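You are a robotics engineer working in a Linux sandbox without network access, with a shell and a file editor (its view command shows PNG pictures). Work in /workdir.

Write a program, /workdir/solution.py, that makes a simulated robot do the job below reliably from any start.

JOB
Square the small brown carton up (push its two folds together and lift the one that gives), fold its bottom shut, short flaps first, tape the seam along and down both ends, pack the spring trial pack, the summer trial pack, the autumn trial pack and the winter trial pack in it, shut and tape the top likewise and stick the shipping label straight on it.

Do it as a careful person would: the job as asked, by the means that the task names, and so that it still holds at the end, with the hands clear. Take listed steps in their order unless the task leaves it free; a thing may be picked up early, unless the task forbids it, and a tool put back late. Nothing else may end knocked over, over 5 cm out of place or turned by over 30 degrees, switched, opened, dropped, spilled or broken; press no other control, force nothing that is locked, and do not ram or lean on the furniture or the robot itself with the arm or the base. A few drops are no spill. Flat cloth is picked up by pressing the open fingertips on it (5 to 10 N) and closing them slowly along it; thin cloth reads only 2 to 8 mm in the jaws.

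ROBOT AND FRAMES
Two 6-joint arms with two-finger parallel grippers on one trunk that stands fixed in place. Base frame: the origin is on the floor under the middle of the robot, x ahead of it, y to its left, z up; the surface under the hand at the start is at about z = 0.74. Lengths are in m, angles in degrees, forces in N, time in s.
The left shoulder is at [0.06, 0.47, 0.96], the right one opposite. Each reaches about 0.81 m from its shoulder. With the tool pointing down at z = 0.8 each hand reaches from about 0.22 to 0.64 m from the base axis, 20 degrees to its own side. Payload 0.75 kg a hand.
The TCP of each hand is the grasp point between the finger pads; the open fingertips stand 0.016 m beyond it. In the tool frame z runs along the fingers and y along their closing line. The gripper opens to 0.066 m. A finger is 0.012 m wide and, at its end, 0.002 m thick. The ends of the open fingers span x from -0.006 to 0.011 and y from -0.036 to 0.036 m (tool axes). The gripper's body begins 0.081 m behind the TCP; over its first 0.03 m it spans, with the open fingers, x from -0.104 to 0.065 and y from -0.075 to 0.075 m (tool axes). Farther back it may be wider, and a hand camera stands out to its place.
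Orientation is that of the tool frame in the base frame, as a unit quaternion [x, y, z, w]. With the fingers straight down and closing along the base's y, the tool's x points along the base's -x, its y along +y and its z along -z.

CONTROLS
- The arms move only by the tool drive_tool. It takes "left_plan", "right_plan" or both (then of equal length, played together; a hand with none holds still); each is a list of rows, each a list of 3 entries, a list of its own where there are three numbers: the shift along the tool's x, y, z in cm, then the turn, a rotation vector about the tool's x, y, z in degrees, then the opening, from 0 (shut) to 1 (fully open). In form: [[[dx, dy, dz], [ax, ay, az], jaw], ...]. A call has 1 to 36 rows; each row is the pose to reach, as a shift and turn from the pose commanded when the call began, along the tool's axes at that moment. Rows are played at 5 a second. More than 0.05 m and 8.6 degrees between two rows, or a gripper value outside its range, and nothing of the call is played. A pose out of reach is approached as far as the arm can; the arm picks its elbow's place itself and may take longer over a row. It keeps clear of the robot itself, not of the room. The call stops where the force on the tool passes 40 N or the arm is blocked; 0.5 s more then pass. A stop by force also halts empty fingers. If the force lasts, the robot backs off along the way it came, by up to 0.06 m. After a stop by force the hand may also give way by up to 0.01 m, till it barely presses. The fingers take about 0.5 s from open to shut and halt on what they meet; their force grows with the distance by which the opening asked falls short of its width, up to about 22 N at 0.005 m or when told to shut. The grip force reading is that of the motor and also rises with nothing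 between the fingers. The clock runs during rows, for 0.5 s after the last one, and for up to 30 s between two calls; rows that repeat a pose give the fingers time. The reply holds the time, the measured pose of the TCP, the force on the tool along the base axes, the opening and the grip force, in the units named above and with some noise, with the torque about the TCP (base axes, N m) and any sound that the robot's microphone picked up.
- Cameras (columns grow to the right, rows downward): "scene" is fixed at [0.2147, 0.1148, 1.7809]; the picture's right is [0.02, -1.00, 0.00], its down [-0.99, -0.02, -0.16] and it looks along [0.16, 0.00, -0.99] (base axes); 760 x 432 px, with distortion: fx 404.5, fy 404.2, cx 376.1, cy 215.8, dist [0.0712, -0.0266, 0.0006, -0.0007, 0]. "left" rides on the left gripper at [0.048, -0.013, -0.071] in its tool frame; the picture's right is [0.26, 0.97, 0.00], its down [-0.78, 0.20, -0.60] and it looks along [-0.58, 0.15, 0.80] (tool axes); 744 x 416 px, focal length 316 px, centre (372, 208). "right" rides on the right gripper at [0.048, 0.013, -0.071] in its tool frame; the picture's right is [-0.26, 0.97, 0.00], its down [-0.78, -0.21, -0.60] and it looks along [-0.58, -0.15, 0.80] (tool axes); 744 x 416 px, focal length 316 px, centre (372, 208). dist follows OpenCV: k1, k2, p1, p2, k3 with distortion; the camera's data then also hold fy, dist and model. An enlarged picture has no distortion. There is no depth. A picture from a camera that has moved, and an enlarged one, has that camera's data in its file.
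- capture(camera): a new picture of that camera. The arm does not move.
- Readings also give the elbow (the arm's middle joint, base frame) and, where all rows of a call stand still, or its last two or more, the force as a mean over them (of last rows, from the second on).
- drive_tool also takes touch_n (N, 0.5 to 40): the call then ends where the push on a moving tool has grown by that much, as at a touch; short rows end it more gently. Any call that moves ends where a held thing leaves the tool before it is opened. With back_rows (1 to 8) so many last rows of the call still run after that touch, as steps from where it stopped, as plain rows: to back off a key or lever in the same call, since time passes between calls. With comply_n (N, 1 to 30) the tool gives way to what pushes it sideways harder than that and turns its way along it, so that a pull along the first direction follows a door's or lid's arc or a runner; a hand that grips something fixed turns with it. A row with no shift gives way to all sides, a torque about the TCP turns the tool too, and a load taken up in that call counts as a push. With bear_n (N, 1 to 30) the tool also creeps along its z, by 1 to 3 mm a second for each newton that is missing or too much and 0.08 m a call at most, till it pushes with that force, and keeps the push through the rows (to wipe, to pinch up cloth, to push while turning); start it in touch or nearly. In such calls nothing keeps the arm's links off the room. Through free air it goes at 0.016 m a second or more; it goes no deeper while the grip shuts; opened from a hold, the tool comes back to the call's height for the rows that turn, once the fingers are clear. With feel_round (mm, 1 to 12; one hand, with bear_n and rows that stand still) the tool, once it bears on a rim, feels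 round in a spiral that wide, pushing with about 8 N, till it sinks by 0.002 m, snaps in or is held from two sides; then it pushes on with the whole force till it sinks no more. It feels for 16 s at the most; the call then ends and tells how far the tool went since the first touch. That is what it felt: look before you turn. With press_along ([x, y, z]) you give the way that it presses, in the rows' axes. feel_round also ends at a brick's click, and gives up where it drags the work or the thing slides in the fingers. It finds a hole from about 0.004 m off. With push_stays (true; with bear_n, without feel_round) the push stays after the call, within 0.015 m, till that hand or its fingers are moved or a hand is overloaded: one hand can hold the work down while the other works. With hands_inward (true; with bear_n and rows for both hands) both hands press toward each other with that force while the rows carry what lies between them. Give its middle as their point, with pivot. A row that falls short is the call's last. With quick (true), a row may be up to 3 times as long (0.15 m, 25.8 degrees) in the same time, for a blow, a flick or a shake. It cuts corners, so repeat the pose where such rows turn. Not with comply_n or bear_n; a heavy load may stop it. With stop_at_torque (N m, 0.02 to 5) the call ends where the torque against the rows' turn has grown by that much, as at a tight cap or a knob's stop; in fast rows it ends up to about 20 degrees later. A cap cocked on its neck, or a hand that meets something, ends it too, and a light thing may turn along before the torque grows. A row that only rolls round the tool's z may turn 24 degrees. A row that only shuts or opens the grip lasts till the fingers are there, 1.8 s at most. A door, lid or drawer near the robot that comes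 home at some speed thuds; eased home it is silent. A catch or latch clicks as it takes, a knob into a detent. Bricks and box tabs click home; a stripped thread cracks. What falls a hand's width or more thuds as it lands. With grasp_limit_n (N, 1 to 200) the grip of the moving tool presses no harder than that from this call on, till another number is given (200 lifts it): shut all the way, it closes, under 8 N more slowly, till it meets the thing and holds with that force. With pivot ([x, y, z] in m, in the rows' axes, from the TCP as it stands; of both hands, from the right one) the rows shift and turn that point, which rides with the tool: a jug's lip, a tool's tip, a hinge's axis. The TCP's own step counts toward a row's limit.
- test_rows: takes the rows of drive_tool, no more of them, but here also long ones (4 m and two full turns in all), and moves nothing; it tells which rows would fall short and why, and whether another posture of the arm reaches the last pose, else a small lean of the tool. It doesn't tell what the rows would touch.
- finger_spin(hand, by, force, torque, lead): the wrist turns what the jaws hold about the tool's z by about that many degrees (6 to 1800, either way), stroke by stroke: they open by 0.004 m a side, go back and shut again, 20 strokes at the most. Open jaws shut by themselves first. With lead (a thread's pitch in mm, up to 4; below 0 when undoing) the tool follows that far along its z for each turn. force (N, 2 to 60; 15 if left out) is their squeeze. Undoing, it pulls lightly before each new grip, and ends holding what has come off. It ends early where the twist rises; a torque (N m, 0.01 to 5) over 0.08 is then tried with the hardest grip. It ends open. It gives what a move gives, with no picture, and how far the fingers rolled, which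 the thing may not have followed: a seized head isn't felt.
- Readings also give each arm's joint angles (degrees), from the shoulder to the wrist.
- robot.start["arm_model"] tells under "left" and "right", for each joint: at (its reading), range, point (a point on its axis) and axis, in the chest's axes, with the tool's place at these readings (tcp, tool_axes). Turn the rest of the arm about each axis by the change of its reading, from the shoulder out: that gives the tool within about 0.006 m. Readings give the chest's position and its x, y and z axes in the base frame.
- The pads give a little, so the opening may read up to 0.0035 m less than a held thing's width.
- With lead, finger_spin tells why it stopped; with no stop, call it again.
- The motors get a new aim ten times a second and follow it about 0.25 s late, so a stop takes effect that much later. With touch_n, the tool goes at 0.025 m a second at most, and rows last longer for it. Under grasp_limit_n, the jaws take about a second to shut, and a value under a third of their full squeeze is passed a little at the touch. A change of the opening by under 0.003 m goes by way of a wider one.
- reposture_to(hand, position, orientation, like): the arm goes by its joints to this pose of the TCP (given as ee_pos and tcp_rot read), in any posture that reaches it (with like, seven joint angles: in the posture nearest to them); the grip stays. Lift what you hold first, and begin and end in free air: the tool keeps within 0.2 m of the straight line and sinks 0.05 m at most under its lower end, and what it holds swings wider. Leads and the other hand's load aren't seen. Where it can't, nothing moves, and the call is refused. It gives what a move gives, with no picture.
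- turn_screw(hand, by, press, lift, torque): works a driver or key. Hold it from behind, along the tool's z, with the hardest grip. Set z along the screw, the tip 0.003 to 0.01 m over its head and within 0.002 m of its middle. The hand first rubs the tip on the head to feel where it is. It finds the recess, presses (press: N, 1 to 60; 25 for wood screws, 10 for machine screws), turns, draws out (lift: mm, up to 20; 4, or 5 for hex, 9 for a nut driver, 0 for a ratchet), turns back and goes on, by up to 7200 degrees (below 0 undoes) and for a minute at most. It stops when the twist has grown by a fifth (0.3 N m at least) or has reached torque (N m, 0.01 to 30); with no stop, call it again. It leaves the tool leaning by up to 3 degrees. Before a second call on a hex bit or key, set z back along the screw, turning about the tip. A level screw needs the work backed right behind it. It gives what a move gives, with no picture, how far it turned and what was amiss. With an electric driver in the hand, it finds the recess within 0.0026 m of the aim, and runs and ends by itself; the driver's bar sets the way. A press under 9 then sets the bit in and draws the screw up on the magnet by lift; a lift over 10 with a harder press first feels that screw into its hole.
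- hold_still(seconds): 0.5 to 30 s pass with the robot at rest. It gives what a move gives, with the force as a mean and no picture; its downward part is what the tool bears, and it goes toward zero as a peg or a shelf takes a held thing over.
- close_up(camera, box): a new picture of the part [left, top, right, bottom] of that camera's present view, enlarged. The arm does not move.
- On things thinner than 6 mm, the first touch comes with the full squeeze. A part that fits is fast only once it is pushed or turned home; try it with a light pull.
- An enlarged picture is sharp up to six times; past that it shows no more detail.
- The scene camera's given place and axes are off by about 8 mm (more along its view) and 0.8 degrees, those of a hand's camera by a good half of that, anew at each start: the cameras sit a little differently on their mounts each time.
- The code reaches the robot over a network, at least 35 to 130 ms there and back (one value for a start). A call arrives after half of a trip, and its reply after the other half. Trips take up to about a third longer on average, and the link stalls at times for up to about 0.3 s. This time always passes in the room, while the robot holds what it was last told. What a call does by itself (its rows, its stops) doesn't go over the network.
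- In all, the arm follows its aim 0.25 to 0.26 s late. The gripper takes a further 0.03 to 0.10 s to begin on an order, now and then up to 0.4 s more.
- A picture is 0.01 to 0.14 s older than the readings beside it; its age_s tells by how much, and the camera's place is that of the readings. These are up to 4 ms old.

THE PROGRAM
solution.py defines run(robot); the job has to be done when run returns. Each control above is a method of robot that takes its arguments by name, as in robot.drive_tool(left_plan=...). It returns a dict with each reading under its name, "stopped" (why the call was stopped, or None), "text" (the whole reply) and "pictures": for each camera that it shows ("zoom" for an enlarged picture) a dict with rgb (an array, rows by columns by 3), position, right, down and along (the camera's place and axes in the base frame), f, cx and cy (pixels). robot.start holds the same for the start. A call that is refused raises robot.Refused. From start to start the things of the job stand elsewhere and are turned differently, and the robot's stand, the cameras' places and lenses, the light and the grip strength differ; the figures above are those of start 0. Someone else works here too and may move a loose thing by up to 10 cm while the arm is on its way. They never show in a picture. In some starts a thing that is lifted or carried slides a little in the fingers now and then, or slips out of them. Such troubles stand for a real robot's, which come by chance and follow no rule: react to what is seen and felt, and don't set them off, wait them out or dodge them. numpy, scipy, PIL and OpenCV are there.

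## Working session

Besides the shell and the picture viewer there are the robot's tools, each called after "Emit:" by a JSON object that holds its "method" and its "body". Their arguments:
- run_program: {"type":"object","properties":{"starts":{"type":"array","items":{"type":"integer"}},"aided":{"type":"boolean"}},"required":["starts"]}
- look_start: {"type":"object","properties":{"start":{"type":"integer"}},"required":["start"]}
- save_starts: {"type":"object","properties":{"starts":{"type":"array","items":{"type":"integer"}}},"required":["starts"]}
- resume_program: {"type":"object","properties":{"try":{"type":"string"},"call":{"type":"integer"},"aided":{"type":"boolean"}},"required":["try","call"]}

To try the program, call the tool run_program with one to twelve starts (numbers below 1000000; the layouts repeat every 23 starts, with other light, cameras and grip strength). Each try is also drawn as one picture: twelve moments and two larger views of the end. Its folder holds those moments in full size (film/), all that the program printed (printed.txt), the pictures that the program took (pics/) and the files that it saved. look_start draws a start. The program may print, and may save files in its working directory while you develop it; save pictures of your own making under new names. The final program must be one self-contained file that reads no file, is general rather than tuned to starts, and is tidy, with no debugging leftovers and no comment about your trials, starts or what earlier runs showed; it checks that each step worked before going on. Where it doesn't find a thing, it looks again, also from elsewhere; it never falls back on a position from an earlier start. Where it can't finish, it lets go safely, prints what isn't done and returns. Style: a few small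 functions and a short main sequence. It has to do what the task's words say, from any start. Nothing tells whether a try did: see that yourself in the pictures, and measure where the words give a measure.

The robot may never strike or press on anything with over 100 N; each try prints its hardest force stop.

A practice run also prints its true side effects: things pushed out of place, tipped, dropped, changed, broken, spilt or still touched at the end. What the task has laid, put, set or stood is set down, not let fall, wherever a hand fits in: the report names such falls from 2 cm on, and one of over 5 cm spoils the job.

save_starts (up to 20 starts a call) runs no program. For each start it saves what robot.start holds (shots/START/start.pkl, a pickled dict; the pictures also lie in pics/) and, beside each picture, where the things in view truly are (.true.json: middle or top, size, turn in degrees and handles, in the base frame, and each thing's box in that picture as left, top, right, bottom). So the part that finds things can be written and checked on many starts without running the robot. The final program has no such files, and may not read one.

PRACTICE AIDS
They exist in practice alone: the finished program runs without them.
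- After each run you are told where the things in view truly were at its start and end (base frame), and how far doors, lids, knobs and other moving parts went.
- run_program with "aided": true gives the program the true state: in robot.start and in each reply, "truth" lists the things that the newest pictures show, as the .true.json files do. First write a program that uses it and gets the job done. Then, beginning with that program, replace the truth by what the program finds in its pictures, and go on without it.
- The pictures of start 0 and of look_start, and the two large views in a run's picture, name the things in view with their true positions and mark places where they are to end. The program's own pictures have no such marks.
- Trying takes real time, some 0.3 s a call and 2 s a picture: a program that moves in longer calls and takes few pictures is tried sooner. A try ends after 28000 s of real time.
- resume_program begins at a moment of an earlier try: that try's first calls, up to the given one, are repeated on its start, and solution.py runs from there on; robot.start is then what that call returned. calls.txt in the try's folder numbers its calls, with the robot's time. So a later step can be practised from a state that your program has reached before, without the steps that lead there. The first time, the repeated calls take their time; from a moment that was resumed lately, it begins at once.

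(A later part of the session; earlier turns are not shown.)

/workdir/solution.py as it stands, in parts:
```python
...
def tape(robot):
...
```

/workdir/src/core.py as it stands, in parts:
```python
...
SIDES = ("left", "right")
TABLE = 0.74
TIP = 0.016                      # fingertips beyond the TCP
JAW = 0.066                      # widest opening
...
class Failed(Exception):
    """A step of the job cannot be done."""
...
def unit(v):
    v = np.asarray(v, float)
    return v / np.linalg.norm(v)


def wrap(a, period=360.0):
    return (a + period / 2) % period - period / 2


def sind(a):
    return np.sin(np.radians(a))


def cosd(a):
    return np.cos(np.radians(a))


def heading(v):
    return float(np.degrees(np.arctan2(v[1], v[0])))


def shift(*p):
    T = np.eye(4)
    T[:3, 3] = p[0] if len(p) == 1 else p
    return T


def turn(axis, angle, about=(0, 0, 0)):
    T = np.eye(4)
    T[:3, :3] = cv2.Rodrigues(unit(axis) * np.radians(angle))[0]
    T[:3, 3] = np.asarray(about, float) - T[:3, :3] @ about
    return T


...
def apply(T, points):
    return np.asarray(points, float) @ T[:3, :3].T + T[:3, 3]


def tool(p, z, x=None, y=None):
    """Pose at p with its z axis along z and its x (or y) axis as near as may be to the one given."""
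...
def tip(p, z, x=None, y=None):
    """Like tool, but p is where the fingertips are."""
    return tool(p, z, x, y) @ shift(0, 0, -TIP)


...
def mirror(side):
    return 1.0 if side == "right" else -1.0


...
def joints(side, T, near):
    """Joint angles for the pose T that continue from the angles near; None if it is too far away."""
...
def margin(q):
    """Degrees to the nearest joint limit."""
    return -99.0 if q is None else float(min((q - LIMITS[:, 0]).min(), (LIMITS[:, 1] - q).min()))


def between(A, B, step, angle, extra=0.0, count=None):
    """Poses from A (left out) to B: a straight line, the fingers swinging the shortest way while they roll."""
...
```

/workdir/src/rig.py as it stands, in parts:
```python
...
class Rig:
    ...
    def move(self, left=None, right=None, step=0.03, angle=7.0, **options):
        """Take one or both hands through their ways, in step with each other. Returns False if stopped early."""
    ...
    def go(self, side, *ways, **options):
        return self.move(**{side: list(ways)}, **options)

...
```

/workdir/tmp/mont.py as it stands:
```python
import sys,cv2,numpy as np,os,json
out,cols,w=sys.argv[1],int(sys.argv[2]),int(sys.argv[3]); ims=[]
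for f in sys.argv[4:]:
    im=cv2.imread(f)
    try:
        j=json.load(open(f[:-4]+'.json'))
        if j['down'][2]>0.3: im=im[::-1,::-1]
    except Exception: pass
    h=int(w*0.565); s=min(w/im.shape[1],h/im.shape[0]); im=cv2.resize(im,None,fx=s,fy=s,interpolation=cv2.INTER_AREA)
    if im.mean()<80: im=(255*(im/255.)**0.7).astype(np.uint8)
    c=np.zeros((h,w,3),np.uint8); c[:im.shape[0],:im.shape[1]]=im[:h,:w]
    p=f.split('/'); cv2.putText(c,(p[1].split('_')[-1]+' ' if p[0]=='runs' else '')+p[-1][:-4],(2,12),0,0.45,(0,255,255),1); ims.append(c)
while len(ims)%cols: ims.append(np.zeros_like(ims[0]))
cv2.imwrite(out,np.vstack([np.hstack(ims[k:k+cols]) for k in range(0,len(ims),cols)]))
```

```bash
cd /workdir
cat > tmp/k.py <<'E'
import sys; exec(open('/workdir/src/core.py').read())
ROLLER=np.array([0.106,-0.060,0])
def gun_at(p,travel,phi):
    travel=unit(travel); down=-Z
    G=np.eye(4); G[:3,0]=cosd(phi)*down+sind(phi)*travel; G[:3,1]=sind(phi)*down-cosd(phi)*travel; G[:3,2]=np.cross(travel,down)
    G[:3,3]=np.array(p)-G[:3,:3]@ROLLER; return G
H=tool([-0.085,-0.024,0],[sind(44),0,-cosd(44)],x=[-1,0,0])
def path(c,hd,top):
    t=np.array([cosd(hd),sind(hd),0]); c=np.array([*c,top])
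    w=[(-0.14,-0.05,5),(-0.125,-0.05,5),(-0.125,0.012,0),(-0.05,0.012,-10),(0.03,0.012,-30),(0.11,0.012,-55),(0.125,0,-65),(0.125,-0.05,-65),(0.135,-0.05,-30),(0.16,-0.03,-30)]
    P=[gun_at(c+a*t+z*Z,t,p)@H for a,z,p in w]; out=[]
    for A,B in zip(P,P[1:]): out+=between(A,B,0.03,10)
    return out
def score(c,hd,top):
    best=None
    for q in (np.array([30,0,120,-60,50,-60.]),np.array([30,0,120,60,50,-60.]),np.array([30,0,120,0,-50,0.])):
        m,s,e,r=99,99,180,0
        for T in path(c,hd,top):
            q=joints('right',T,q)
            if q is None: return (-99,0,0)
            m=min(m,margin(q)); s=min(s,abs(q[4])); e=min(e,q[2])
        if best is None or m>best[0]: best=(m,s,e)
    return best
if __name__=='__main__':
  for c in ((0.36,-0.05),(0.36,-0.12),(0.36,-0.2),(0.43,-0.05),(0.43,-0.12),(0.43,-0.2),(0.43,-0.27),(0.5,-0.12),(0.5,-0.2)):
    print(c,' | '.join('%d: '%hd+' '.join('%d/%d/%d'%score(c,hd,top) for top in (0.92,0.848)) for hd in (60,90,120,150,180,210,240)))
E
python3 tmp/k.py
```

```text
(0.36, -0.05) 60: -99/0/0 -99/0/0 | 90: -99/0/0 -99/0/0 | 120: -99/0/0 -99/0/0 | 150: -50/42/68 -62/29/73 | 180: -99/0/0 -83/13/41 | 210: -99/0/0 -99/0/0 | 240: -99/0/0 -99/0/0
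(0.36, -0.12) 60: -99/0/0 -99/0/0 | 90: -99/0/0 -99/0/0 | 120: -99/0/0 -99/0/0 | 150: -61/39/80 -68/26/93 | 180: -69/25/38 -89/12/58 | 210: -99/0/0 -99/0/0 | 240: -99/0/0 -99/0/0
(0.36, -0.2) 60: -99/0/0 -99/0/0 | 90: -99/0/0 -99/0/0 | 120: -44/38/51 -62/26/58 | 150: -62/38/86 -76/24/98 | 180: -69/29/53 -95/14/68 | 210: -99/0/0 -99/0/0 | 240: -99/0/0 -99/0/0
(0.43, -0.05) 60: -99/0/0 -99/0/0 | 90: -99/0/0 -99/0/0 | 120: -99/0/0 -99/0/0 | 150: -48/42/48 -58/29/65 | 180: -99/0/0 -99/0/0 | 210: -99/0/0 -99/0/0 | 240: -99/0/0 -99/0/0
(0.43, -0.12) 60: -99/0/0 -99/0/0 | 90: -99/0/0 -99/0/0 | 120: -99/0/0 -99/0/0 | 150: -58/38/60 -67/24/74 | 180: -99/0/0 -99/0/0 | 210: -99/0/0 -99/0/0 | 240: -99/0/0 -99/0/0
(0.43, -0.2) 60: -99/0/0 -99/0/0 | 90: -99/0/0 -99/0/0 | 120: -45/39/51 -61/29/57 | 150: -61/35/67 -76/21/80 | 180: -99/0/0 11/3/31 | 210: -99/0/0 -99/0/0 | 240: -99/0/0 -99/0/0
(0.43, -0.27) 60: -99/0/0 -99/0/0 | 90: -99/0/0 -99/0/0 | 120: -59/42/79 -69/28/84 | 150: -66/34/68 -83/20/81 | 180: -99/0/0 -103/6/40 | 210: -99/0/0 -99/0/0 | 240: -99/0/0 -99/0/0
(0.5, -0.12) 60: -99/0/0 -99/0/0 | 90: -99/0/0 -99/0/0 | 120: -99/0/0 -99/0/0 | 150: -99/0/0 -60/24/47 | 180: -99/0/0 -99/0/0 | 210: -99/0/0 -99/0/0 | 240: -99/0/0 -99/0/0
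(0.5, -0.2) 60: -99/0/0 -99/0/0 | 90: -99/0/0 -99/0/0 | 120: -44/43/45 -56/31/52 | 150: -60/31/33 -76/19/55 | 180: -99/0/0 -99/0/0 | 210: -99/0/0 -99/0/0 | 240: -99/0/0 -99/0/0
```

```bash
cd /workdir; cat > tmp/k2.py <<'E'
exec(open('/workdir/tmp/k.py').read().split("if __name__")[0])
np.set_printoptions(precision=2,suppress=True,linewidth=200)
for c,hd in (((0.40,-0.2),120),((0.40,-0.12),150),((0.40,-0.12),180),((0.40,-0.27),100)):
    q=np.array([30,0,120,-60,50,-60.]); print(c,hd)
    for k,T in enumerate(path(c,hd,0.92)):
        p=joints('right',T,q); q=q if p is None else p
        if k%3==0: print('  ',T[:3,3],None if p is None else p.round(0))
E
python3 tmp/k2.py
```

```text
(0.4, -0.2) 120
   [ 0.49 -0.35  1.06] [   6.   -7.  111. -147.  -39.  -41.]
   [ 0.48 -0.34  1.12] [  11.  -11.  102. -161.  -46.  -26.]
   [ 0.44 -0.27  1.13] [  30.  -14.  104. -188.  -44.    1.]
   [ 0.4  -0.19  1.12] [  52.  -10.  102. -216.  -52.   28.]
   [ 0.35 -0.12  1.12] [  69.    1.   93. -231.  -67.   39.]
   [ 0.31 -0.05  1.09] [  79.   15.   83. -240.  -79.   41.]
   [0.28 0.01 1.07] [  86.   33.   63. -246.  -92.   34.]
   [0.26 0.04 1.01] [  89.   46.   55. -251.  -96.   32.]
   [0.28 0.01 1.02] [  85.   31.   75. -244.  -83.   47.]
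   [ 0.29 -0.02  1.06] [  80.   18.   80. -234.  -74.   49.]
(0.4, -0.12) 150
   [ 0.55 -0.21  1.06] [  17.   19.   77. -140.  -57.  -55.]
   [ 0.54 -0.2   1.12] [  20.   15.   70. -148.  -61.  -48.]
   [ 0.47 -0.16  1.13] [  31.    3.   86. -159.  -49.  -40.]
   [ 0.39 -0.12  1.12] [  48.   -4.   97. -185.  -39.  -17.]
   [ 0.32 -0.07  1.12] [  68.   -5.  100. -219.  -44.   14.]
   [ 0.25 -0.03  1.09] [  84.    1.  101. -241.  -55.   32.]
   [0.19 0.   1.07] [  96.   12.   95. -251.  -69.   37.]
   [0.16 0.02 1.01] [ 101.   24.   95. -258.  -76.   45.]
   [0.19 0.   1.02] [  94.   13.  103. -252.  -60.   50.]
   [ 0.22 -0.01  1.06] [  86.    3.  101. -234.  -51.   39.]
(0.4, -0.12) 180
   [ 0.58 -0.12  1.06] None
   [ 0.56 -0.12  1.12] None
   [ 0.48 -0.12  1.13] [  27.   19.   64. -141.  -71.  -70.]
   [ 0.39 -0.12  1.12] [  35.   -1.   92. -144.  -53.  -76.]
   [ 0.31 -0.12  1.12] [  49.  -16.  112. -159.  -34.  -66.]
   [ 0.23 -0.12  1.09] [  69.  -25.  127. -209.  -21.  -18.]
   [ 0.15 -0.12  1.07] [  95.  -25.  136. -258.  -41.   32.]
   [ 0.12 -0.12  1.01] [ 108.  -13.  144. -277.  -56.   57.]
   [ 0.16 -0.12  1.02] [  90.  -22.  142. -267.  -30.   48.]
   [ 0.19 -0.12  1.06] [  74.  -26.  130. -199.  -25.  -15.]
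(0.4, -0.27) 100
   [ 0.43 -0.44  1.06] [  -3.  -23.  125. -157.  -35.  -24.]
   [ 0.43 -0.43  1.12] [   4.  -25.  114. -174.  -45.   -8.]
   [ 0.41 -0.35  1.13] [  29.  -23.  112. -205.  -50.   25.]
   [ 0.4  -0.26  1.12] [  50.  -13.  105. -225.  -63.   44.]
   [ 0.38 -0.18  1.12] [  63.    3.   90. -233.  -79.   48.]
   [ 0.37 -0.1   1.09] [  71.   20.   75. -239.  -90.   44.]
   [ 0.36 -0.03  1.07] [  76.   42.   46. -246. -104.   31.]
   [0.35 0.01 1.01] [  78.   61.   26. -253. -109.   21.]
   [ 0.36 -0.03  1.02] [  75.   38.   61. -242.  -94.   47.]
   [ 0.36 -0.06  1.06] [  72.   24.   71. -233.  -85.   54.]
```

```bash
cd /workdir; cat > tmp/k2.py <<'E'
exec(open('/workdir/tmp/k.py').read().split("if __name__")[0])
np.set_printoptions(precision=2,suppress=True,linewidth=200)
def score(c,hd,top):
    best=(-99,0,0)
    for q in (np.array([30,0,120,0,50,0.]),np.array([30,0,120,0,-50,0.])):
        m,s,e=99,99,180
        for T in path(c,hd,top):
            q=joints('right',T,q)
            if q is None: return (-99,0,0)
            m=min(m,margin(q)); s=min(s,abs(q[4])); e=min(e,q[2])
        if m>best[0]: best=(m,s,e)
    return best
for b in (48,0):
  H=tool([-0.078,-0.024,0],[sind(b),0,-cosd(b)],x=[1,0,0]); print('beta',b)
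  for c in ((0.36,-0.05),(0.36,-0.12),(0.36,-0.2),(0.42,-0.05),(0.42,-0.12),(0.42,-0.2),(0.48,-0.12),(0.48,-0.2)):
    print(c,' | '.join('%d: '%hd+' '.join('%d/%d/%d'%score(c,hd,top) for top in (0.92,0.848)) for hd in (90,105,120,135,150,165,180)))
E
python3 tmp/k2.py | sed 's#-99/0/0#-#g'
```

```text
beta 48
(0.36, -0.05) 90: - - | 105: - - | 120: - - | 135: - - | 150: 28/47/64 22/34/70 | 165: 37/41/47 36/28/64 | 180: - 20/18/36
(0.36, -0.12) 90: - - | 105: - - | 120: - - | 135: 22/44/51 16/33/57 | 150: 41/44/78 33/30/90 | 165: 45/38/61 42/25/75 | 180: 29/30/34 30/16/55
(0.36, -0.2) 90: - - | 105: - - | 120: 20/41/47 14/29/54 | 135: 32/46/82 30/32/87 | 150: 41/42/84 43/29/96 | 165: 41/39/69 34/24/82 | 180: 24/32/51 17/17/67
(0.42, -0.05) 90: - - | 105: - - | 120: - - | 135: - - | 150: 30/47/48 24/34/65 | 165: - 21/27/38 | 180: - -
(0.42, -0.12) 90: - - | 105: - - | 120: - - | 135: 23/48/54 17/35/60 | 150: 43/43/60 34/30/74 | 165: 29/35/31 30/23/54 | 180: - -
(0.42, -0.2) 90: - - | 105: - - | 120: 20/42/47 14/31/54 | 135: 39/45/83 31/31/89 | 150: 49/40/67 45/26/81 | 165: 35/32/46 33/19/63 | 180: - -13/9/37
(0.48, -0.12) 90: - - | 105: - - | 120: - - | 135: 23/49/54 17/36/60 | 150: 26/42/28 30/30/53 | 165: - - | 180: - -
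(0.48, -0.2) 90: - - | 105: - - | 120: 18/45/42 12/34/50 | 135: 39/44/65 31/31/79 | 150: 34/37/42 34/24/61 | 165: - 15/13/27 | 180: - -
beta 0
(0.36, -0.05) 90: - - | 105: - - | 120: 15/31/54 7/46/55 | 135: 31/28/86 22/43/86 | 150: 43/29/106 32/44/110 | 165: 41/34/89 33/48/93 | 180: 29/43/67 22/59/70
(0.36, -0.12) 90: - - | 105: 13/39/50 5/53/51 | 120: 29/29/81 20/47/82 | 135: 41/29/105 30/45/106 | 150: 41/31/112 32/47/117 | 165: 30/37/95 23/53/99 | 180: 16/44/76 9/64/79
(0.36, -0.2) 90: 16/51/56 8/62/57 | 105: 22/26/82 17/47/83 | 120: 32/27/104 27/46/105 | 135: 36/29/124 29/48/125 | 150: 28/31/115 22/50/119 | 165: 15/35/99 9/58/103 | 180: 1/43/82 -13/69/85
(0.42, -0.05) 90: - - | 105: - - | 120: 15/28/53 7/43/54 | 135: 31/26/86 22/40/87 | 150: 43/29/92 32/42/97 | 165: 31/37/71 25/49/75 | 180: 14/48/39 9/61/44
(0.42, -0.12) 90: - - | 105: 11/35/46 4/49/47 | 120: 28/29/81 20/44/81 | 135: 41/29/105 31/44/106 | 150: 45/32/98 34/47/102 | 165: 31/40/79 24/55/82 | 180: 19/53/53 13/68/57
(0.42, -0.2) 90: 12/43/48 5/56/49 | 105: 28/29/80 19/47/80 | 120: 40/29/103 30/46/104 | 135: 40/30/116 32/47/122 | 150: 31/35/101 23/52/105 | 165: 16/41/83 10/63/86 | 180: 7/64/61 4/77/64
(0.48, -0.12) 90: - - | 105: 7/31/37 0/45/38 | 120: 27/27/77 18/41/78 | 135: 40/28/100 30/41/104 | 150: 37/33/81 30/46/85 | 165: 23/43/56 17/57/60 | 180: - -
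(0.48, -0.2) 90: 6/39/34 -1/52/36 | 105: 25/29/75 17/45/75 | 120: 38/29/100 28/43/101 | 135: 45/31/102 35/46/107 | 150: 35/38/84 26/53/88 | 165: 21/49/61 15/65/65 | 180: - 0/80/25
```

```bash
cd /workdir
cat > src/job.py <<'E'


# ------------------------------------------------------------------ carton

LENGTH, WIDTH, HEIGHT, FLAP, BOARD = 0.22, 0.15, 0.101, 0.075, 0.0035
PARK = {"left": (0.30, 0.40, 1.05), "right": (0.30, -0.40, 1.05)}


def place(x, y, yaw=0.0, z=TABLE):
    return shift(x, y, z) @ turn(Z, yaw)


def finger(p, toward, lean, roll=0.0):
    """Fingertips at p, pointing down and leaning toward a heading; at no roll the hand's camera is underneath."""
    return shift(p) @ turn(Z, toward) @ turn(Y, 180 - lean) @ turn(Z, roll) @ shift(0, 0, -TIP)


def lifted(T, height):
    return shift(0, 0, height) @ T


def feel(rig, side, way, force=6):
    """Move until something is touched; False if nothing is."""
    return not rig.go(side, shift(way) @ rig.aim[side], step=0.004, touch_n=force)


def park(rig, *sides):
    rig.move(**{s: (finger(PARK[s], 0, 10), 1.0) for s in sides or SIDES})


def drag_flat(rig, C, goal):
    """Press on the flat carton with both hands and slide it toward the goal, turning it by 50 degrees at most."""
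    by = np.clip(wrap(heading(goal[:3, 0]) - heading(C[:3, 0])), -50, 50)
    a, b = apply(C, [0.075, 0, 0.012]), apply(goal, [0.075, 0, 0.012])

    def at(side, t, z):
        toward = 90 * mirror(side) + by * (t - 0.5)
        return finger(a + t * (b - a) + [-0.1 * cosd(toward), -0.1 * sind(toward), z], 50 * mirror(side), 25)

    rig.move(**{s: [(at(s, 0, 0.12), 0.0), at(s, 0, 0.02)] for s in SIDES})
    depth = {}
    for s in SIDES:
        if not feel(rig, s, -0.045 * Z):
            raise Failed("the flat carton is not under the fingers")
        depth[s] = rig.aim[s][2, 3] - at(s, 0, 0)[2, 3] - 0.002
    rig.move(**{s: [at(s, t, depth[s]) for t in np.linspace(0, 1, 7)] + [None] for s in SIDES}, step=0.012)
    rig.move(**{s: at(s, 1, 0.1) for s in SIDES})


def fold_hands(C):
    """Poses of the hand that blocks the left fold (with its outer finger) and of the one that lifts the right fold."""
    def block(u, z, jaw=1.0):
        return C @ finger([u, 0, z], 0, 30, 90) @ shift(0, -jaw * JAW / 2, 0), jaw

    def push(u, z, lean=10):
        return C @ finger([u, 0, z], 180, lean, -90), 0.0

    return block, push
E
cat > b.sh <<'E'
#!/bin/bash
# build solution.py for an experiment
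cd /workdir; rm -f tmp/counter; cat src/core.py src/rig.py src/job.py src/dev.py "$@" > solution.py; python3 -m py_compile solution.py && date
E
cat > tmp/t.py <<'E'
exec(open('/workdir/src/core.py').read()); exec(open('/workdir/src/job.py').read())
np.set_printoptions(precision=3,suppress=True)
C=np.eye(4); b,p=fold_hands(C)
print(b(0,0)[0]-tip([0,0,0],[sind(30),0,-cosd(30)],y=[-1,0,0])@shift(0,-0.033,0)); print(p(0,0)[0]-tip([0,0,0],[-sind(10),0,-cosd(10)],y=[-1,0,0])); print(finger([0,0,0],0,20))
E
python3 tmp/t.py
```

```text
[[-0.     1.732  0.    -0.057]
 [ 2.     0.     0.    -0.   ]
 [-0.     1.     0.    -0.033]
 [ 0.     0.     0.     0.   ]]
[[ 0.     1.97   0.    -0.   ]
 [ 2.    -0.     0.    -0.   ]
 [-0.    -0.347  0.    -0.   ]
 [ 0.     0.     0.     0.   ]]
[[-0.94   0.     0.342 -0.005]
 [ 0.     1.     0.     0.   ]
 [-0.342  0.    -0.94   0.015]
 [ 0.     0.     0.     1.   ]]
```

```bash
cd /workdir; ls; cat src/core.py; cat src/rig.py
```

```text
__pycache__
b.sh
l.sh
pics
runs
shots
solution.py
src
start0
tmp
import cv2
import numpy as np
from scipy.optimize import least_squares
from scipy.spatial.transform import Rotation

SIDES = ("left", "right")
TABLE = 0.74
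TIP = 0.016                      # fingertips beyond the TCP
JAW = 0.066                      # widest opening
LIMITS = np.array([[-175, 175], [-104, 70], [2, 178], [-175, 175], [-105, 126], [-175, 175]], float)
UPPER, CRANK, FORE, HAND = 0.3059, 11.23, 0.3, 0.2
X, Y, Z = np.eye(3)


class Failed(Exception):
    """A step of the job cannot be done."""


# ---------------------------------------------------------------- geometry

def unit(v):
    v = np.asarray(v, float)
    return v / np.linalg.norm(v)


def wrap(a, period=360.0):
    return (a + period / 2) % period - period / 2


def sind(a):
    return np.sin(np.radians(a))


def cosd(a):
    return np.cos(np.radians(a))


def heading(v):
    return float(np.degrees(np.arctan2(v[1], v[0])))


def shift(*p):
    T = np.eye(4)
    T[:3, 3] = p[0] if len(p) == 1 else p
    return T


def turn(axis, angle, about=(0, 0, 0)):
    T = np.eye(4)
    T[:3, :3] = cv2.Rodrigues(unit(axis) * np.radians(angle))[0]
    T[:3, 3] = np.asarray(about, float) - T[:3, :3] @ about
    return T


def rotvec(T):
    return Rotation.from_matrix(T[:3, :3]).as_rotvec(degrees=True)


def twist(v):
    """Pose from a shift (m) and a rotation vector (degrees)."""
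    T = shift(v[:3])
    T[:3, :3] = cv2.Rodrigues(np.radians(np.asarray(v[3:6], float)))[0]
    return T


def inv(T):
    return np.linalg.inv(T)


def apply(T, points):
    return np.asarray(points, float) @ T[:3, :3].T + T[:3, 3]


def tool(p, z, x=None, y=None):
    """Pose at p with its z axis along z and its x (or y) axis as near as may be to the one given."""
    z = unit(z)
    y = unit(np.cross(z, x)) if y is None else unit(np.cross(z, np.cross(y, z)))
    T = shift(p)
    T[:3, :3] = np.column_stack([np.cross(y, z), y, z])
    return T


def tip(p, z, x=None, y=None):
    """Like tool, but p is where the fingertips are."""
    return tool(p, z, x, y) @ shift(0, 0, -TIP)


# -------------------------------------------------------------- kinematics

def mirror(side):
    return 1.0 if side == "right" else -1.0


def shoulder(side):
    return np.array([0.06, -0.47 * mirror(side), 0.96])


def links(side, q):
    """Frames of the elbow, the wrist and the TCP for joint angles q."""
    s = mirror(side)
    elbow = shift(shoulder(side)) @ turn(Z, s * q[0]) @ turn(Y, q[1]) @ shift(UPPER * sind(CRANK), 0, UPPER * cosd(CRANK))
    wrist = elbow @ turn(Y, q[2] - 90) @ shift(FORE, 0, 0) @ turn(X, s * q[3]) @ turn(Y, q[4])
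    return elbow, wrist, wrist @ turn(X, s * q[5]) @ shift(HAND, 0, 0) @ turn(Y, 90)


def joints(side, T, near):
    """Joint angles for the pose T that continue from the angles near; None if it is too far away."""
    s = mirror(side)
    w = T[:3, 3] - HAND * T[:3, 2] - shoulder(side)
    d = np.linalg.norm(w)
    if not 0.05 < d < UPPER + FORE - 0.002:
        return None
    yaw = heading(w)
    lean = heading([w[2], np.hypot(w[0], w[1])]) - np.degrees(np.arccos((UPPER**2 + d * d - FORE**2) / (2 * UPPER * d)))
    pitch = lean + 90 - np.degrees(np.arccos((UPPER**2 + FORE**2 - d * d) / (2 * UPPER * FORE)))
    M = turn(Y, -pitch) @ turn(Z, -yaw) @ T @ turn(Y, -90)
    a, b, c = heading([-M[2, 0], M[1, 0]]), np.degrees(np.arccos(np.clip(M[0, 0], -1, 1))), heading([M[0, 2], M[0, 1]])
    options = [np.array([s * yaw, lean - CRANK, pitch + 90 - lean + CRANK,
                         near[3] + wrap(s * a + k - near[3]), -b if k else b, near[5] + wrap(s * c + k - near[5])])
               for k in (0, 180)]
    return min(options, key=lambda q: np.abs(q - near).sum())


def margin(q):
    """Degrees to the nearest joint limit."""
    return -99.0 if q is None else float(min((q - LIMITS[:, 0]).min(), (LIMITS[:, 1] - q).min()))


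def between(A, B, step, angle, extra=0.0, count=None):
    """Poses from A (left out) to B: a straight line, the fingers swinging the shortest way while they roll."""
    axis = np.cross(A[:3, 2], B[:3, 2])
    swing = heading([A[:3, 2] @ B[:3, 2], np.linalg.norm(axis)])
    axis = axis if swing > 1e-6 else X
    roll = heading((turn(axis, swing) @ A)[:3, :3].T @ B[:3, 0]) + extra
    n = count or int(max(1, np.ceil(np.linalg.norm(B[:3, 3] - A[:3, 3]) / step), np.ceil(np.hypot(swing, roll) / angle)))
    poses = []
    for t in np.arange(1, n + 1) / n:
        T = turn(axis, swing * t) @ A @ turn(Z, roll * t)
        T[:3, 3] = A[:3, 3] + t * (B[:3, 3] - A[:3, 3])
        poses.append(T)
    return poses


def follow(side, poses, q):
    """The least margin to the joint limits along the poses, and the joint angles at their end."""
    worst = 99.0
    for T in poses:
        p = joints(side, T, q)
        worst = min(worst, margin(p))
        q = q if p is None else p
    return worst, q


# ------------------------------------------------------------------ motion

class Rig:
    """The robot, moved by poses in the base frame."""

    def __init__(self, robot):
        self.robot = robot
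        self.last = robot.start
        self.aim = {s: self.pose(s) for s in SIDES}
        self.jaw = {s: float(np.clip(round(self.width(s) / JAW, 1), 0, 1)) for s in SIDES}

    def pose(self, side):
        T = shift(self.last[side + "_ee_pos"])
        T[:3, :3] = Rotation.from_quat(self.last[side + "_tcp_rot"]).as_matrix()
        return T

    def angles(self, side):
        return np.delete(np.array(self.last[side + "_joint angles"], float), 2)

    def width(self, side):
        return self.last[side + "_gripper_width"]

    def force(self, side):
        return np.array(self.last[side + "_ft_force"])

    def legs(self, side, ways, step, angle):
        """Rows (pose, opening) for each of the ways; a way is a pose, an opening, both, or None to wait."""
        A, jaw, q, legs = self.aim[side], self.jaw[side], self.angles(side), []
        for way in ways:
            B, jaw = way if isinstance(way, tuple) else (A, jaw) if way is None else (A, way) if np.isscalar(way) else (way, jaw)
            tries = []
            for extra in (0, 360, -360):
                poses = between(A, B, step, angle, extra)
                tries.append((*follow(side, poses, q), extra, len(poses)))
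                if abs(tries[-1][1][5]) < 178:
                    break
            worst, q, extra, n = max(tries, key=lambda t: t[0])
            if worst < 0:
                self.warn(side, worst, B, q)
            legs.append((A, B, extra, n, jaw))
            A = B
        return legs

    def warn(self, *a):
        pass

    def move(self, left=None, right=None, step=0.03, angle=7.0, **options):
        """Take one or both hands through their ways, in step with each other. Returns False if stopped early."""
        plans = {s: w if isinstance(w, list) else [w] for s, w in zip(SIDES, (left, right)) if w is not None}
        count = max(len(w) for w in plans.values())
        legs = {s: self.legs(s, w + [None] * (count - len(w)), step, angle) for s, w in plans.items()}
        rows = {s: [] for s in plans}
        for k in range(count):
            n = max(legs[s][k][3] for s in plans)
            for s in plans:
                A, B, extra, _, jaw = legs[s][k]
                rows[s] += [(T, jaw) for T in between(A, B, step, angle, extra, n)]
        total = len(next(iter(rows.values())))
        size = int(np.ceil(total / np.ceil(total / 36)))
        return all(self.play({s: r[k:k + size] for s, r in rows.items()}, options) for k in range(0, total, size))

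    def go(self, side, *ways, **options):
        return self.move(**{side: list(ways)}, **options)

    def play(self, rows, options):
        plans = {}
        for s, r in rows.items():
            steps = [(inv(self.aim[s]) @ T, jaw) for T, jaw in r]
            plans[s + "_plan"] = [[(100 * D[:3, 3]).tolist(), rotvec(D).tolist(), float(jaw)] for D, jaw in steps]
        self.last = self.robot.drive_tool(**plans, **options)
        short = "out of reach" in self.last["text"]
        stopped = short or self.last["stopped"]
        for s, r in rows.items():
            self.aim[s], self.jaw[s] = self.reached(s, r) if stopped else r[-1]
            if short:
                self.aim[s] = self.pose(s)
        return not stopped

    def reached(self, side, rows):
        """The point of the rows' path nearest to where the tool stopped."""
        now, A, near = self.pose(side), self.aim[side], []
        for B, jaw in rows:
            near += [(T, jaw) for T in [A] + between(A, B, 0.001, 0.5)]
            A = B
        return min(near, key=lambda r: np.linalg.norm(r[0][:3, 3] - now[:3, 3]) + 0.002 * np.linalg.norm(rotvec(inv(r[0]) @ now)))

    def look(self, camera):
        return self.robot.capture(camera=camera)["pictures"][camera]

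    def resync(self, side, T):
        """Go to a pose by an absolute order, which makes the commanded pose known again."""
        self.last = self.robot.reposture_to(hand=side, position=T[:3, 3].tolist(),
                                            orientation=Rotation.from_matrix(T[:3, :3]).as_quat().tolist())
        self.aim[side] = T
```

```bash
cd /workdir; cat src/job.py; cat src/dev.py; cat b.sh l.sh; ls tmp runs 2>/dev/null | head -100
```

```text
# ------------------------------------------------------------------ carton

LENGTH, WIDTH, HEIGHT, FLAP, BOARD = 0.22, 0.15, 0.101, 0.075, 0.0035
PARK = {"left": (0.30, 0.40, 1.05), "right": (0.30, -0.40, 1.05)}


def place(x, y, yaw=0.0, z=TABLE):
    return shift(x, y, z) @ turn(Z, yaw)


def finger(p, toward, lean, roll=0.0):
    """Fingertips at p, pointing down and leaning toward a heading; at no roll the hand's camera is underneath."""
    return shift(p) @ turn(Z, toward) @ turn(Y, 180 - lean) @ turn(Z, roll) @ shift(0, 0, -TIP)


def lifted(T, height):
    return shift(0, 0, height) @ T


def feel(rig, side, way, force=6):
    """Move until something is touched; False if nothing is."""
    return not rig.go(side, shift(way) @ rig.aim[side], step=0.004, touch_n=force)


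def park(rig, *sides):
    rig.move(**{s: (finger(PARK[s], 0, 10), 1.0) for s in sides or SIDES})


def drag_flat(rig, C, goal):
    """Press on the flat carton with both hands and slide it toward the goal, turning it by 50 degrees at most."""
    by = np.clip(wrap(heading(goal[:3, 0]) - heading(C[:3, 0])), -50, 50)
    a, b = apply(C, [0.075, 0, 0.012]), apply(goal, [0.075, 0, 0.012])

    def at(side, t, z):
        toward = 90 * mirror(side) + by * (t - 0.5)
        return finger(a + t * (b - a) + [-0.1 * cosd(toward), -0.1 * sind(toward), z], 50 * mirror(side), 25)

    rig.move(**{s: [(at(s, 0, 0.12), 0.0), at(s, 0, 0.02)] for s in SIDES})
    depth = {}
    for s in SIDES:
        if not feel(rig, s, -0.045 * Z):
            raise Failed("the flat carton is not under the fingers")
        depth[s] = rig.aim[s][2, 3] - at(s, 0, 0)[2, 3] - 0.002
    rig.move(**{s: [at(s, t, depth[s]) for t in np.linspace(0, 1, 7)] + [None] for s in SIDES}, step=0.012)
    rig.move(**{s: at(s, 1, 0.1) for s in SIDES})


def fold_hands(C):
    """Poses of the hand that blocks the left fold (with its outer finger) and of the one that lifts the right fold."""
    def block(u, z, jaw=1.0):
        return C @ finger([u, 0, z], 0, 30, 90) @ shift(0, -jaw * JAW / 2, 0), jaw

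    def push(u, z, lean=10):
        return C @ finger([u, 0, z], 180, lean, -90), 0.0

    return block, push


# ================= development only
import pickle, time, os, sys, json
np.set_printoptions(precision=4, suppress=True, linewidth=200)
LOG=open('log.txt','a') if os.path.basename(os.path.dirname(os.getcwd()))=='runs' else sys.stdout
def log(*a):
    print(*a,file=LOG); LOG.flush()
class Spy:
    def __init__(s,robot):
        s.g=None; s.r=robot; s.start=robot.start; s.Refused=robot.Refused; s.n=0; s.truth={}; s.note(robot.start); s.hist=[]
    def note(s,r):
        if 'truth' in r:
            s.now={t['name'].replace('small brown carton','C').strip():t for t in r['truth']}
            s.truth.update(s.now)
    def __getattr__(s,name):
        f=getattr(s.r,name)
        def call(**kw):
            if s.g is not None and s.n: snap(s.g,str(s.n))
            r=f(**kw); s.n+=1; s.note(r)
            s.hist.append((s.n,name,kw,{k:v for k,v in r.items() if k!='pictures'}))
            lines=[l for l in r['text'].split('\n') if not l.strip().startswith(('clock','left_','right_','chest','left j','right j','stops so far')) and l.strip() and 'times; it has' not in l]
            if (r.get('stopped') and 'as much as was asked' not in r['stopped']) or (not r.get('stopped') and lines and name not in('capture','close_up')): log('  #%d %s:'%(s.n,name),str(r.get('stopped') or '')[:90],'|',' / '.join(l[:200] for l in lines if l not in str(r.get('stopped')) and str(r.get('stopped')) not in l))
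            return r
        return call
Rig.warn=lambda s,side,worst,B,q: log('  LIMIT',side,round(worst,1),B[:3,3],q.round(0))
def show(g,h,tag=''):
    P=g.pose(h); A=g.aim[h]
    log(tag,h[0],'#%d t%.0f'%(g.robot.n,g.last['clock']),'p',P[:3,3],'e',((P-A)[:3,3]*1000).round(0),rotvec(P@inv(A)).round(1),'F',g.force(h),'M',g.last[h+'_moment'],'w',g.width(h),'q',g.angles(h).round(0))
def st(g,tag='',cap=False):
    if cap: g.look('scene')
    t=g.robot.now
    s=' '.join(''.join(w[0] for w in k.split()[1:])+'=%.1f'%v['now'] for k,v in sorted(t.items()) if 'now' in v)
    c=t.get('C')
    log(tag,'#%d'%g.robot.n,s,'|',(c['centre'],c['yaw'],c['tilt']) if c else None,'| F',g.force('left'),g.force('right'))
def project(pic,P):
    d=np.array(P,float)-pic['position']
    x=d@pic['right']/(d@pic['along']); y=d@pic['down']/(d@pic['along'])
    if 'dist' in pic:
        k1,k2,p1,p2,k3=pic['dist']; r2=x*x+y*y; s=1+k1*r2+k2*r2*r2+k3*r2**3
        x,y=x*s+2*p1*x*y+p2*(r2+2*x*x),y*s+p1*(r2+2*y*y)+2*p2*x*y
    return np.stack([pic['cx']+pic['f']*x,pic['cy']+pic.get('fy',pic['f'])*y],-1)
def peek(g,P,half=130,cam='scene'):
    pic=g.scene0 if cam=='scene' else g.look(cam)
    u,v=project(pic,P); H,W=pic['rgb'].shape[:2]
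    hw=half*(pic['f']/450 if cam=='scene' else 1); hh=hw*H/W
    u=np.clip(u,hw,W-hw); v=np.clip(v,hh,H-hh)
    return g.robot.close_up(camera=cam,box=[int(u-hw),int(v-hh),int(u+hw),int(v+hh)])
def snap(g,name,**extra):
    os.makedirs('ck',exist_ok=True)
    d={k:v for k,v in g.__dict__.items() if k not in('robot','scene0')}
    d['last']={k:v for k,v in d['last'].items() if k!='pictures'}
    pickle.dump((d,extra,g.robot.n,g.robot.truth,{k:(v if k!='rgb' else np.zeros(v.shape[:2]+(0,))) for k,v in g.scene0.items()}),open('ck/%s.pkl'%name,'wb'))
def checkpoint(g,name,**extra):
    snap(g,name,**extra); log('CHECKPOINT',name,'call',g.robot.n,'t',g.last['clock'])
def begin(robot,run=None,name=None):
    spy=Spy(robot)
    if run is None:
        g=Rig(spy); g.scene0=robot.start.get('pictures',{}).get('scene') or g.look('scene'); spy.g=g; return g,{}
    import glob
    d,extra,n,truth,scene0=pickle.load(open(glob.glob('/workdir/runs/%03d_*/ck/%s.pkl'%(run,name))[0],'rb')); g=Rig.__new__(Rig); g.__dict__.update(d); g.robot=spy; spy.n=n; spy.truth={**truth,**spy.truth}
    g.scene0=scene0; spy.g=g; log('resumed at',n,'clock',g.last['clock'],robot.start.get('clock'))
    return g,extra
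def CF(g):
    t=g.robot.truth
    if 'C' in g.robot.now or 'C inside' not in g.robot.now:
        c=t['C']; return shift(c['centre'][0],c['centre'][1],0.74)@turn(Z,c['yaw'])
    c=t['C inside']; return shift(c['top'][0],c['top'][1],0.74)@turn(Z,c['yaw'])@shift(0,0.045,0)
def touch(g,h,d=(0,0,-0.05),n=6):
    return not g.go(h,shift(d)@g.aim[h],step=0.004,touch_n=n)
def watch(side,P,frm,d=0.25):
    """pose from which the hand's camera looks at P from the direction frm"""
    s=mirror(side); al=unit([-0.58,-0.15*s,0.80]); dn=unit([-0.78,-0.21*s,-0.60])
    cam=tool([0.048,0.013*s,-0.071],al,y=dn); frm=unit(frm)
    return tool(np.array(P)+d*frm,-frm,y=Z)@inv(cam)
def wall(g):
    t=g.robot.now
    for k in('C left wall','C right wall'):
        if k in t: return t[k]['now']
    return 180-t['C back wall']['now']

def variant(options):
    import fcntl
    with open('/workdir/tmp/counter','a+') as f:
        fcntl.flock(f,fcntl.LOCK_EX); f.seek(0); n=len(f.read()); f.write('x')
    v=options[n%len(options)]; log('VARIANT',v,time.strftime('%H:%M:%S')); return v
ROLLER=np.array([0.106,-0.060,0])
def gun_at(p,travel,phi):
    travel=unit(travel); down=-Z
    G=np.eye(4); G[:3,0]=cosd(phi)*down+sind(phi)*travel; G[:3,1]=sind(phi)*down-cosd(phi)*travel; G[:3,2]=np.cross(travel,down)
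    G[:3,3]=np.array(p)-G[:3,:3]@ROLLER; return G
#!/bin/bash
# build solution.py for an experiment
cd /workdir; rm -f tmp/counter; cat src/core.py src/rig.py src/job.py src/dev.py "$@" > solution.py; python3 -m py_compile solution.py && date
#!/bin/bash
# logs and montage of the last K runs:  K=1 N=60 M=12 l.sh [pattern] [cols] [width]
cd /workdir; date; rm -f tmp/a.png; F=""
for R in $(ls -d runs/* | sort -V | tail -${K:-1}); do echo "== $R"; cat $R/log.txt | grep -v 'stops so far: [0-9]*, the hardest at [0-9]* N$' | cut -c1-${W:-220} | tail -${N:-60}
F="$F $(ls $R/pics/*${1:-zoom}*.png 2>/dev/null | grep -v /000_ | tail -${M:-12})"; done
[ -n "$(echo $F)" ] && python3 tmp/mont.py tmp/a.png ${2:-3} ${3:-500} $F; true
runs:
002_start1
004_start5
005_start5
006_start5
007_start4
008_start20
009_start20
010_start20
011_start20
012_start20
013_start9
014_start9
015_start9
016_start9
017_start32
017_start55
017_start78
017_start9
018_start11
018_start8
019_start8
020_start8
021_start8
022_start11

tmp:
a.png
e1.py
k.py
k2.py
lay.py
m0.png
m12.png
m18.png
m6.png
mont.py
r.py
t.py
util.py
```

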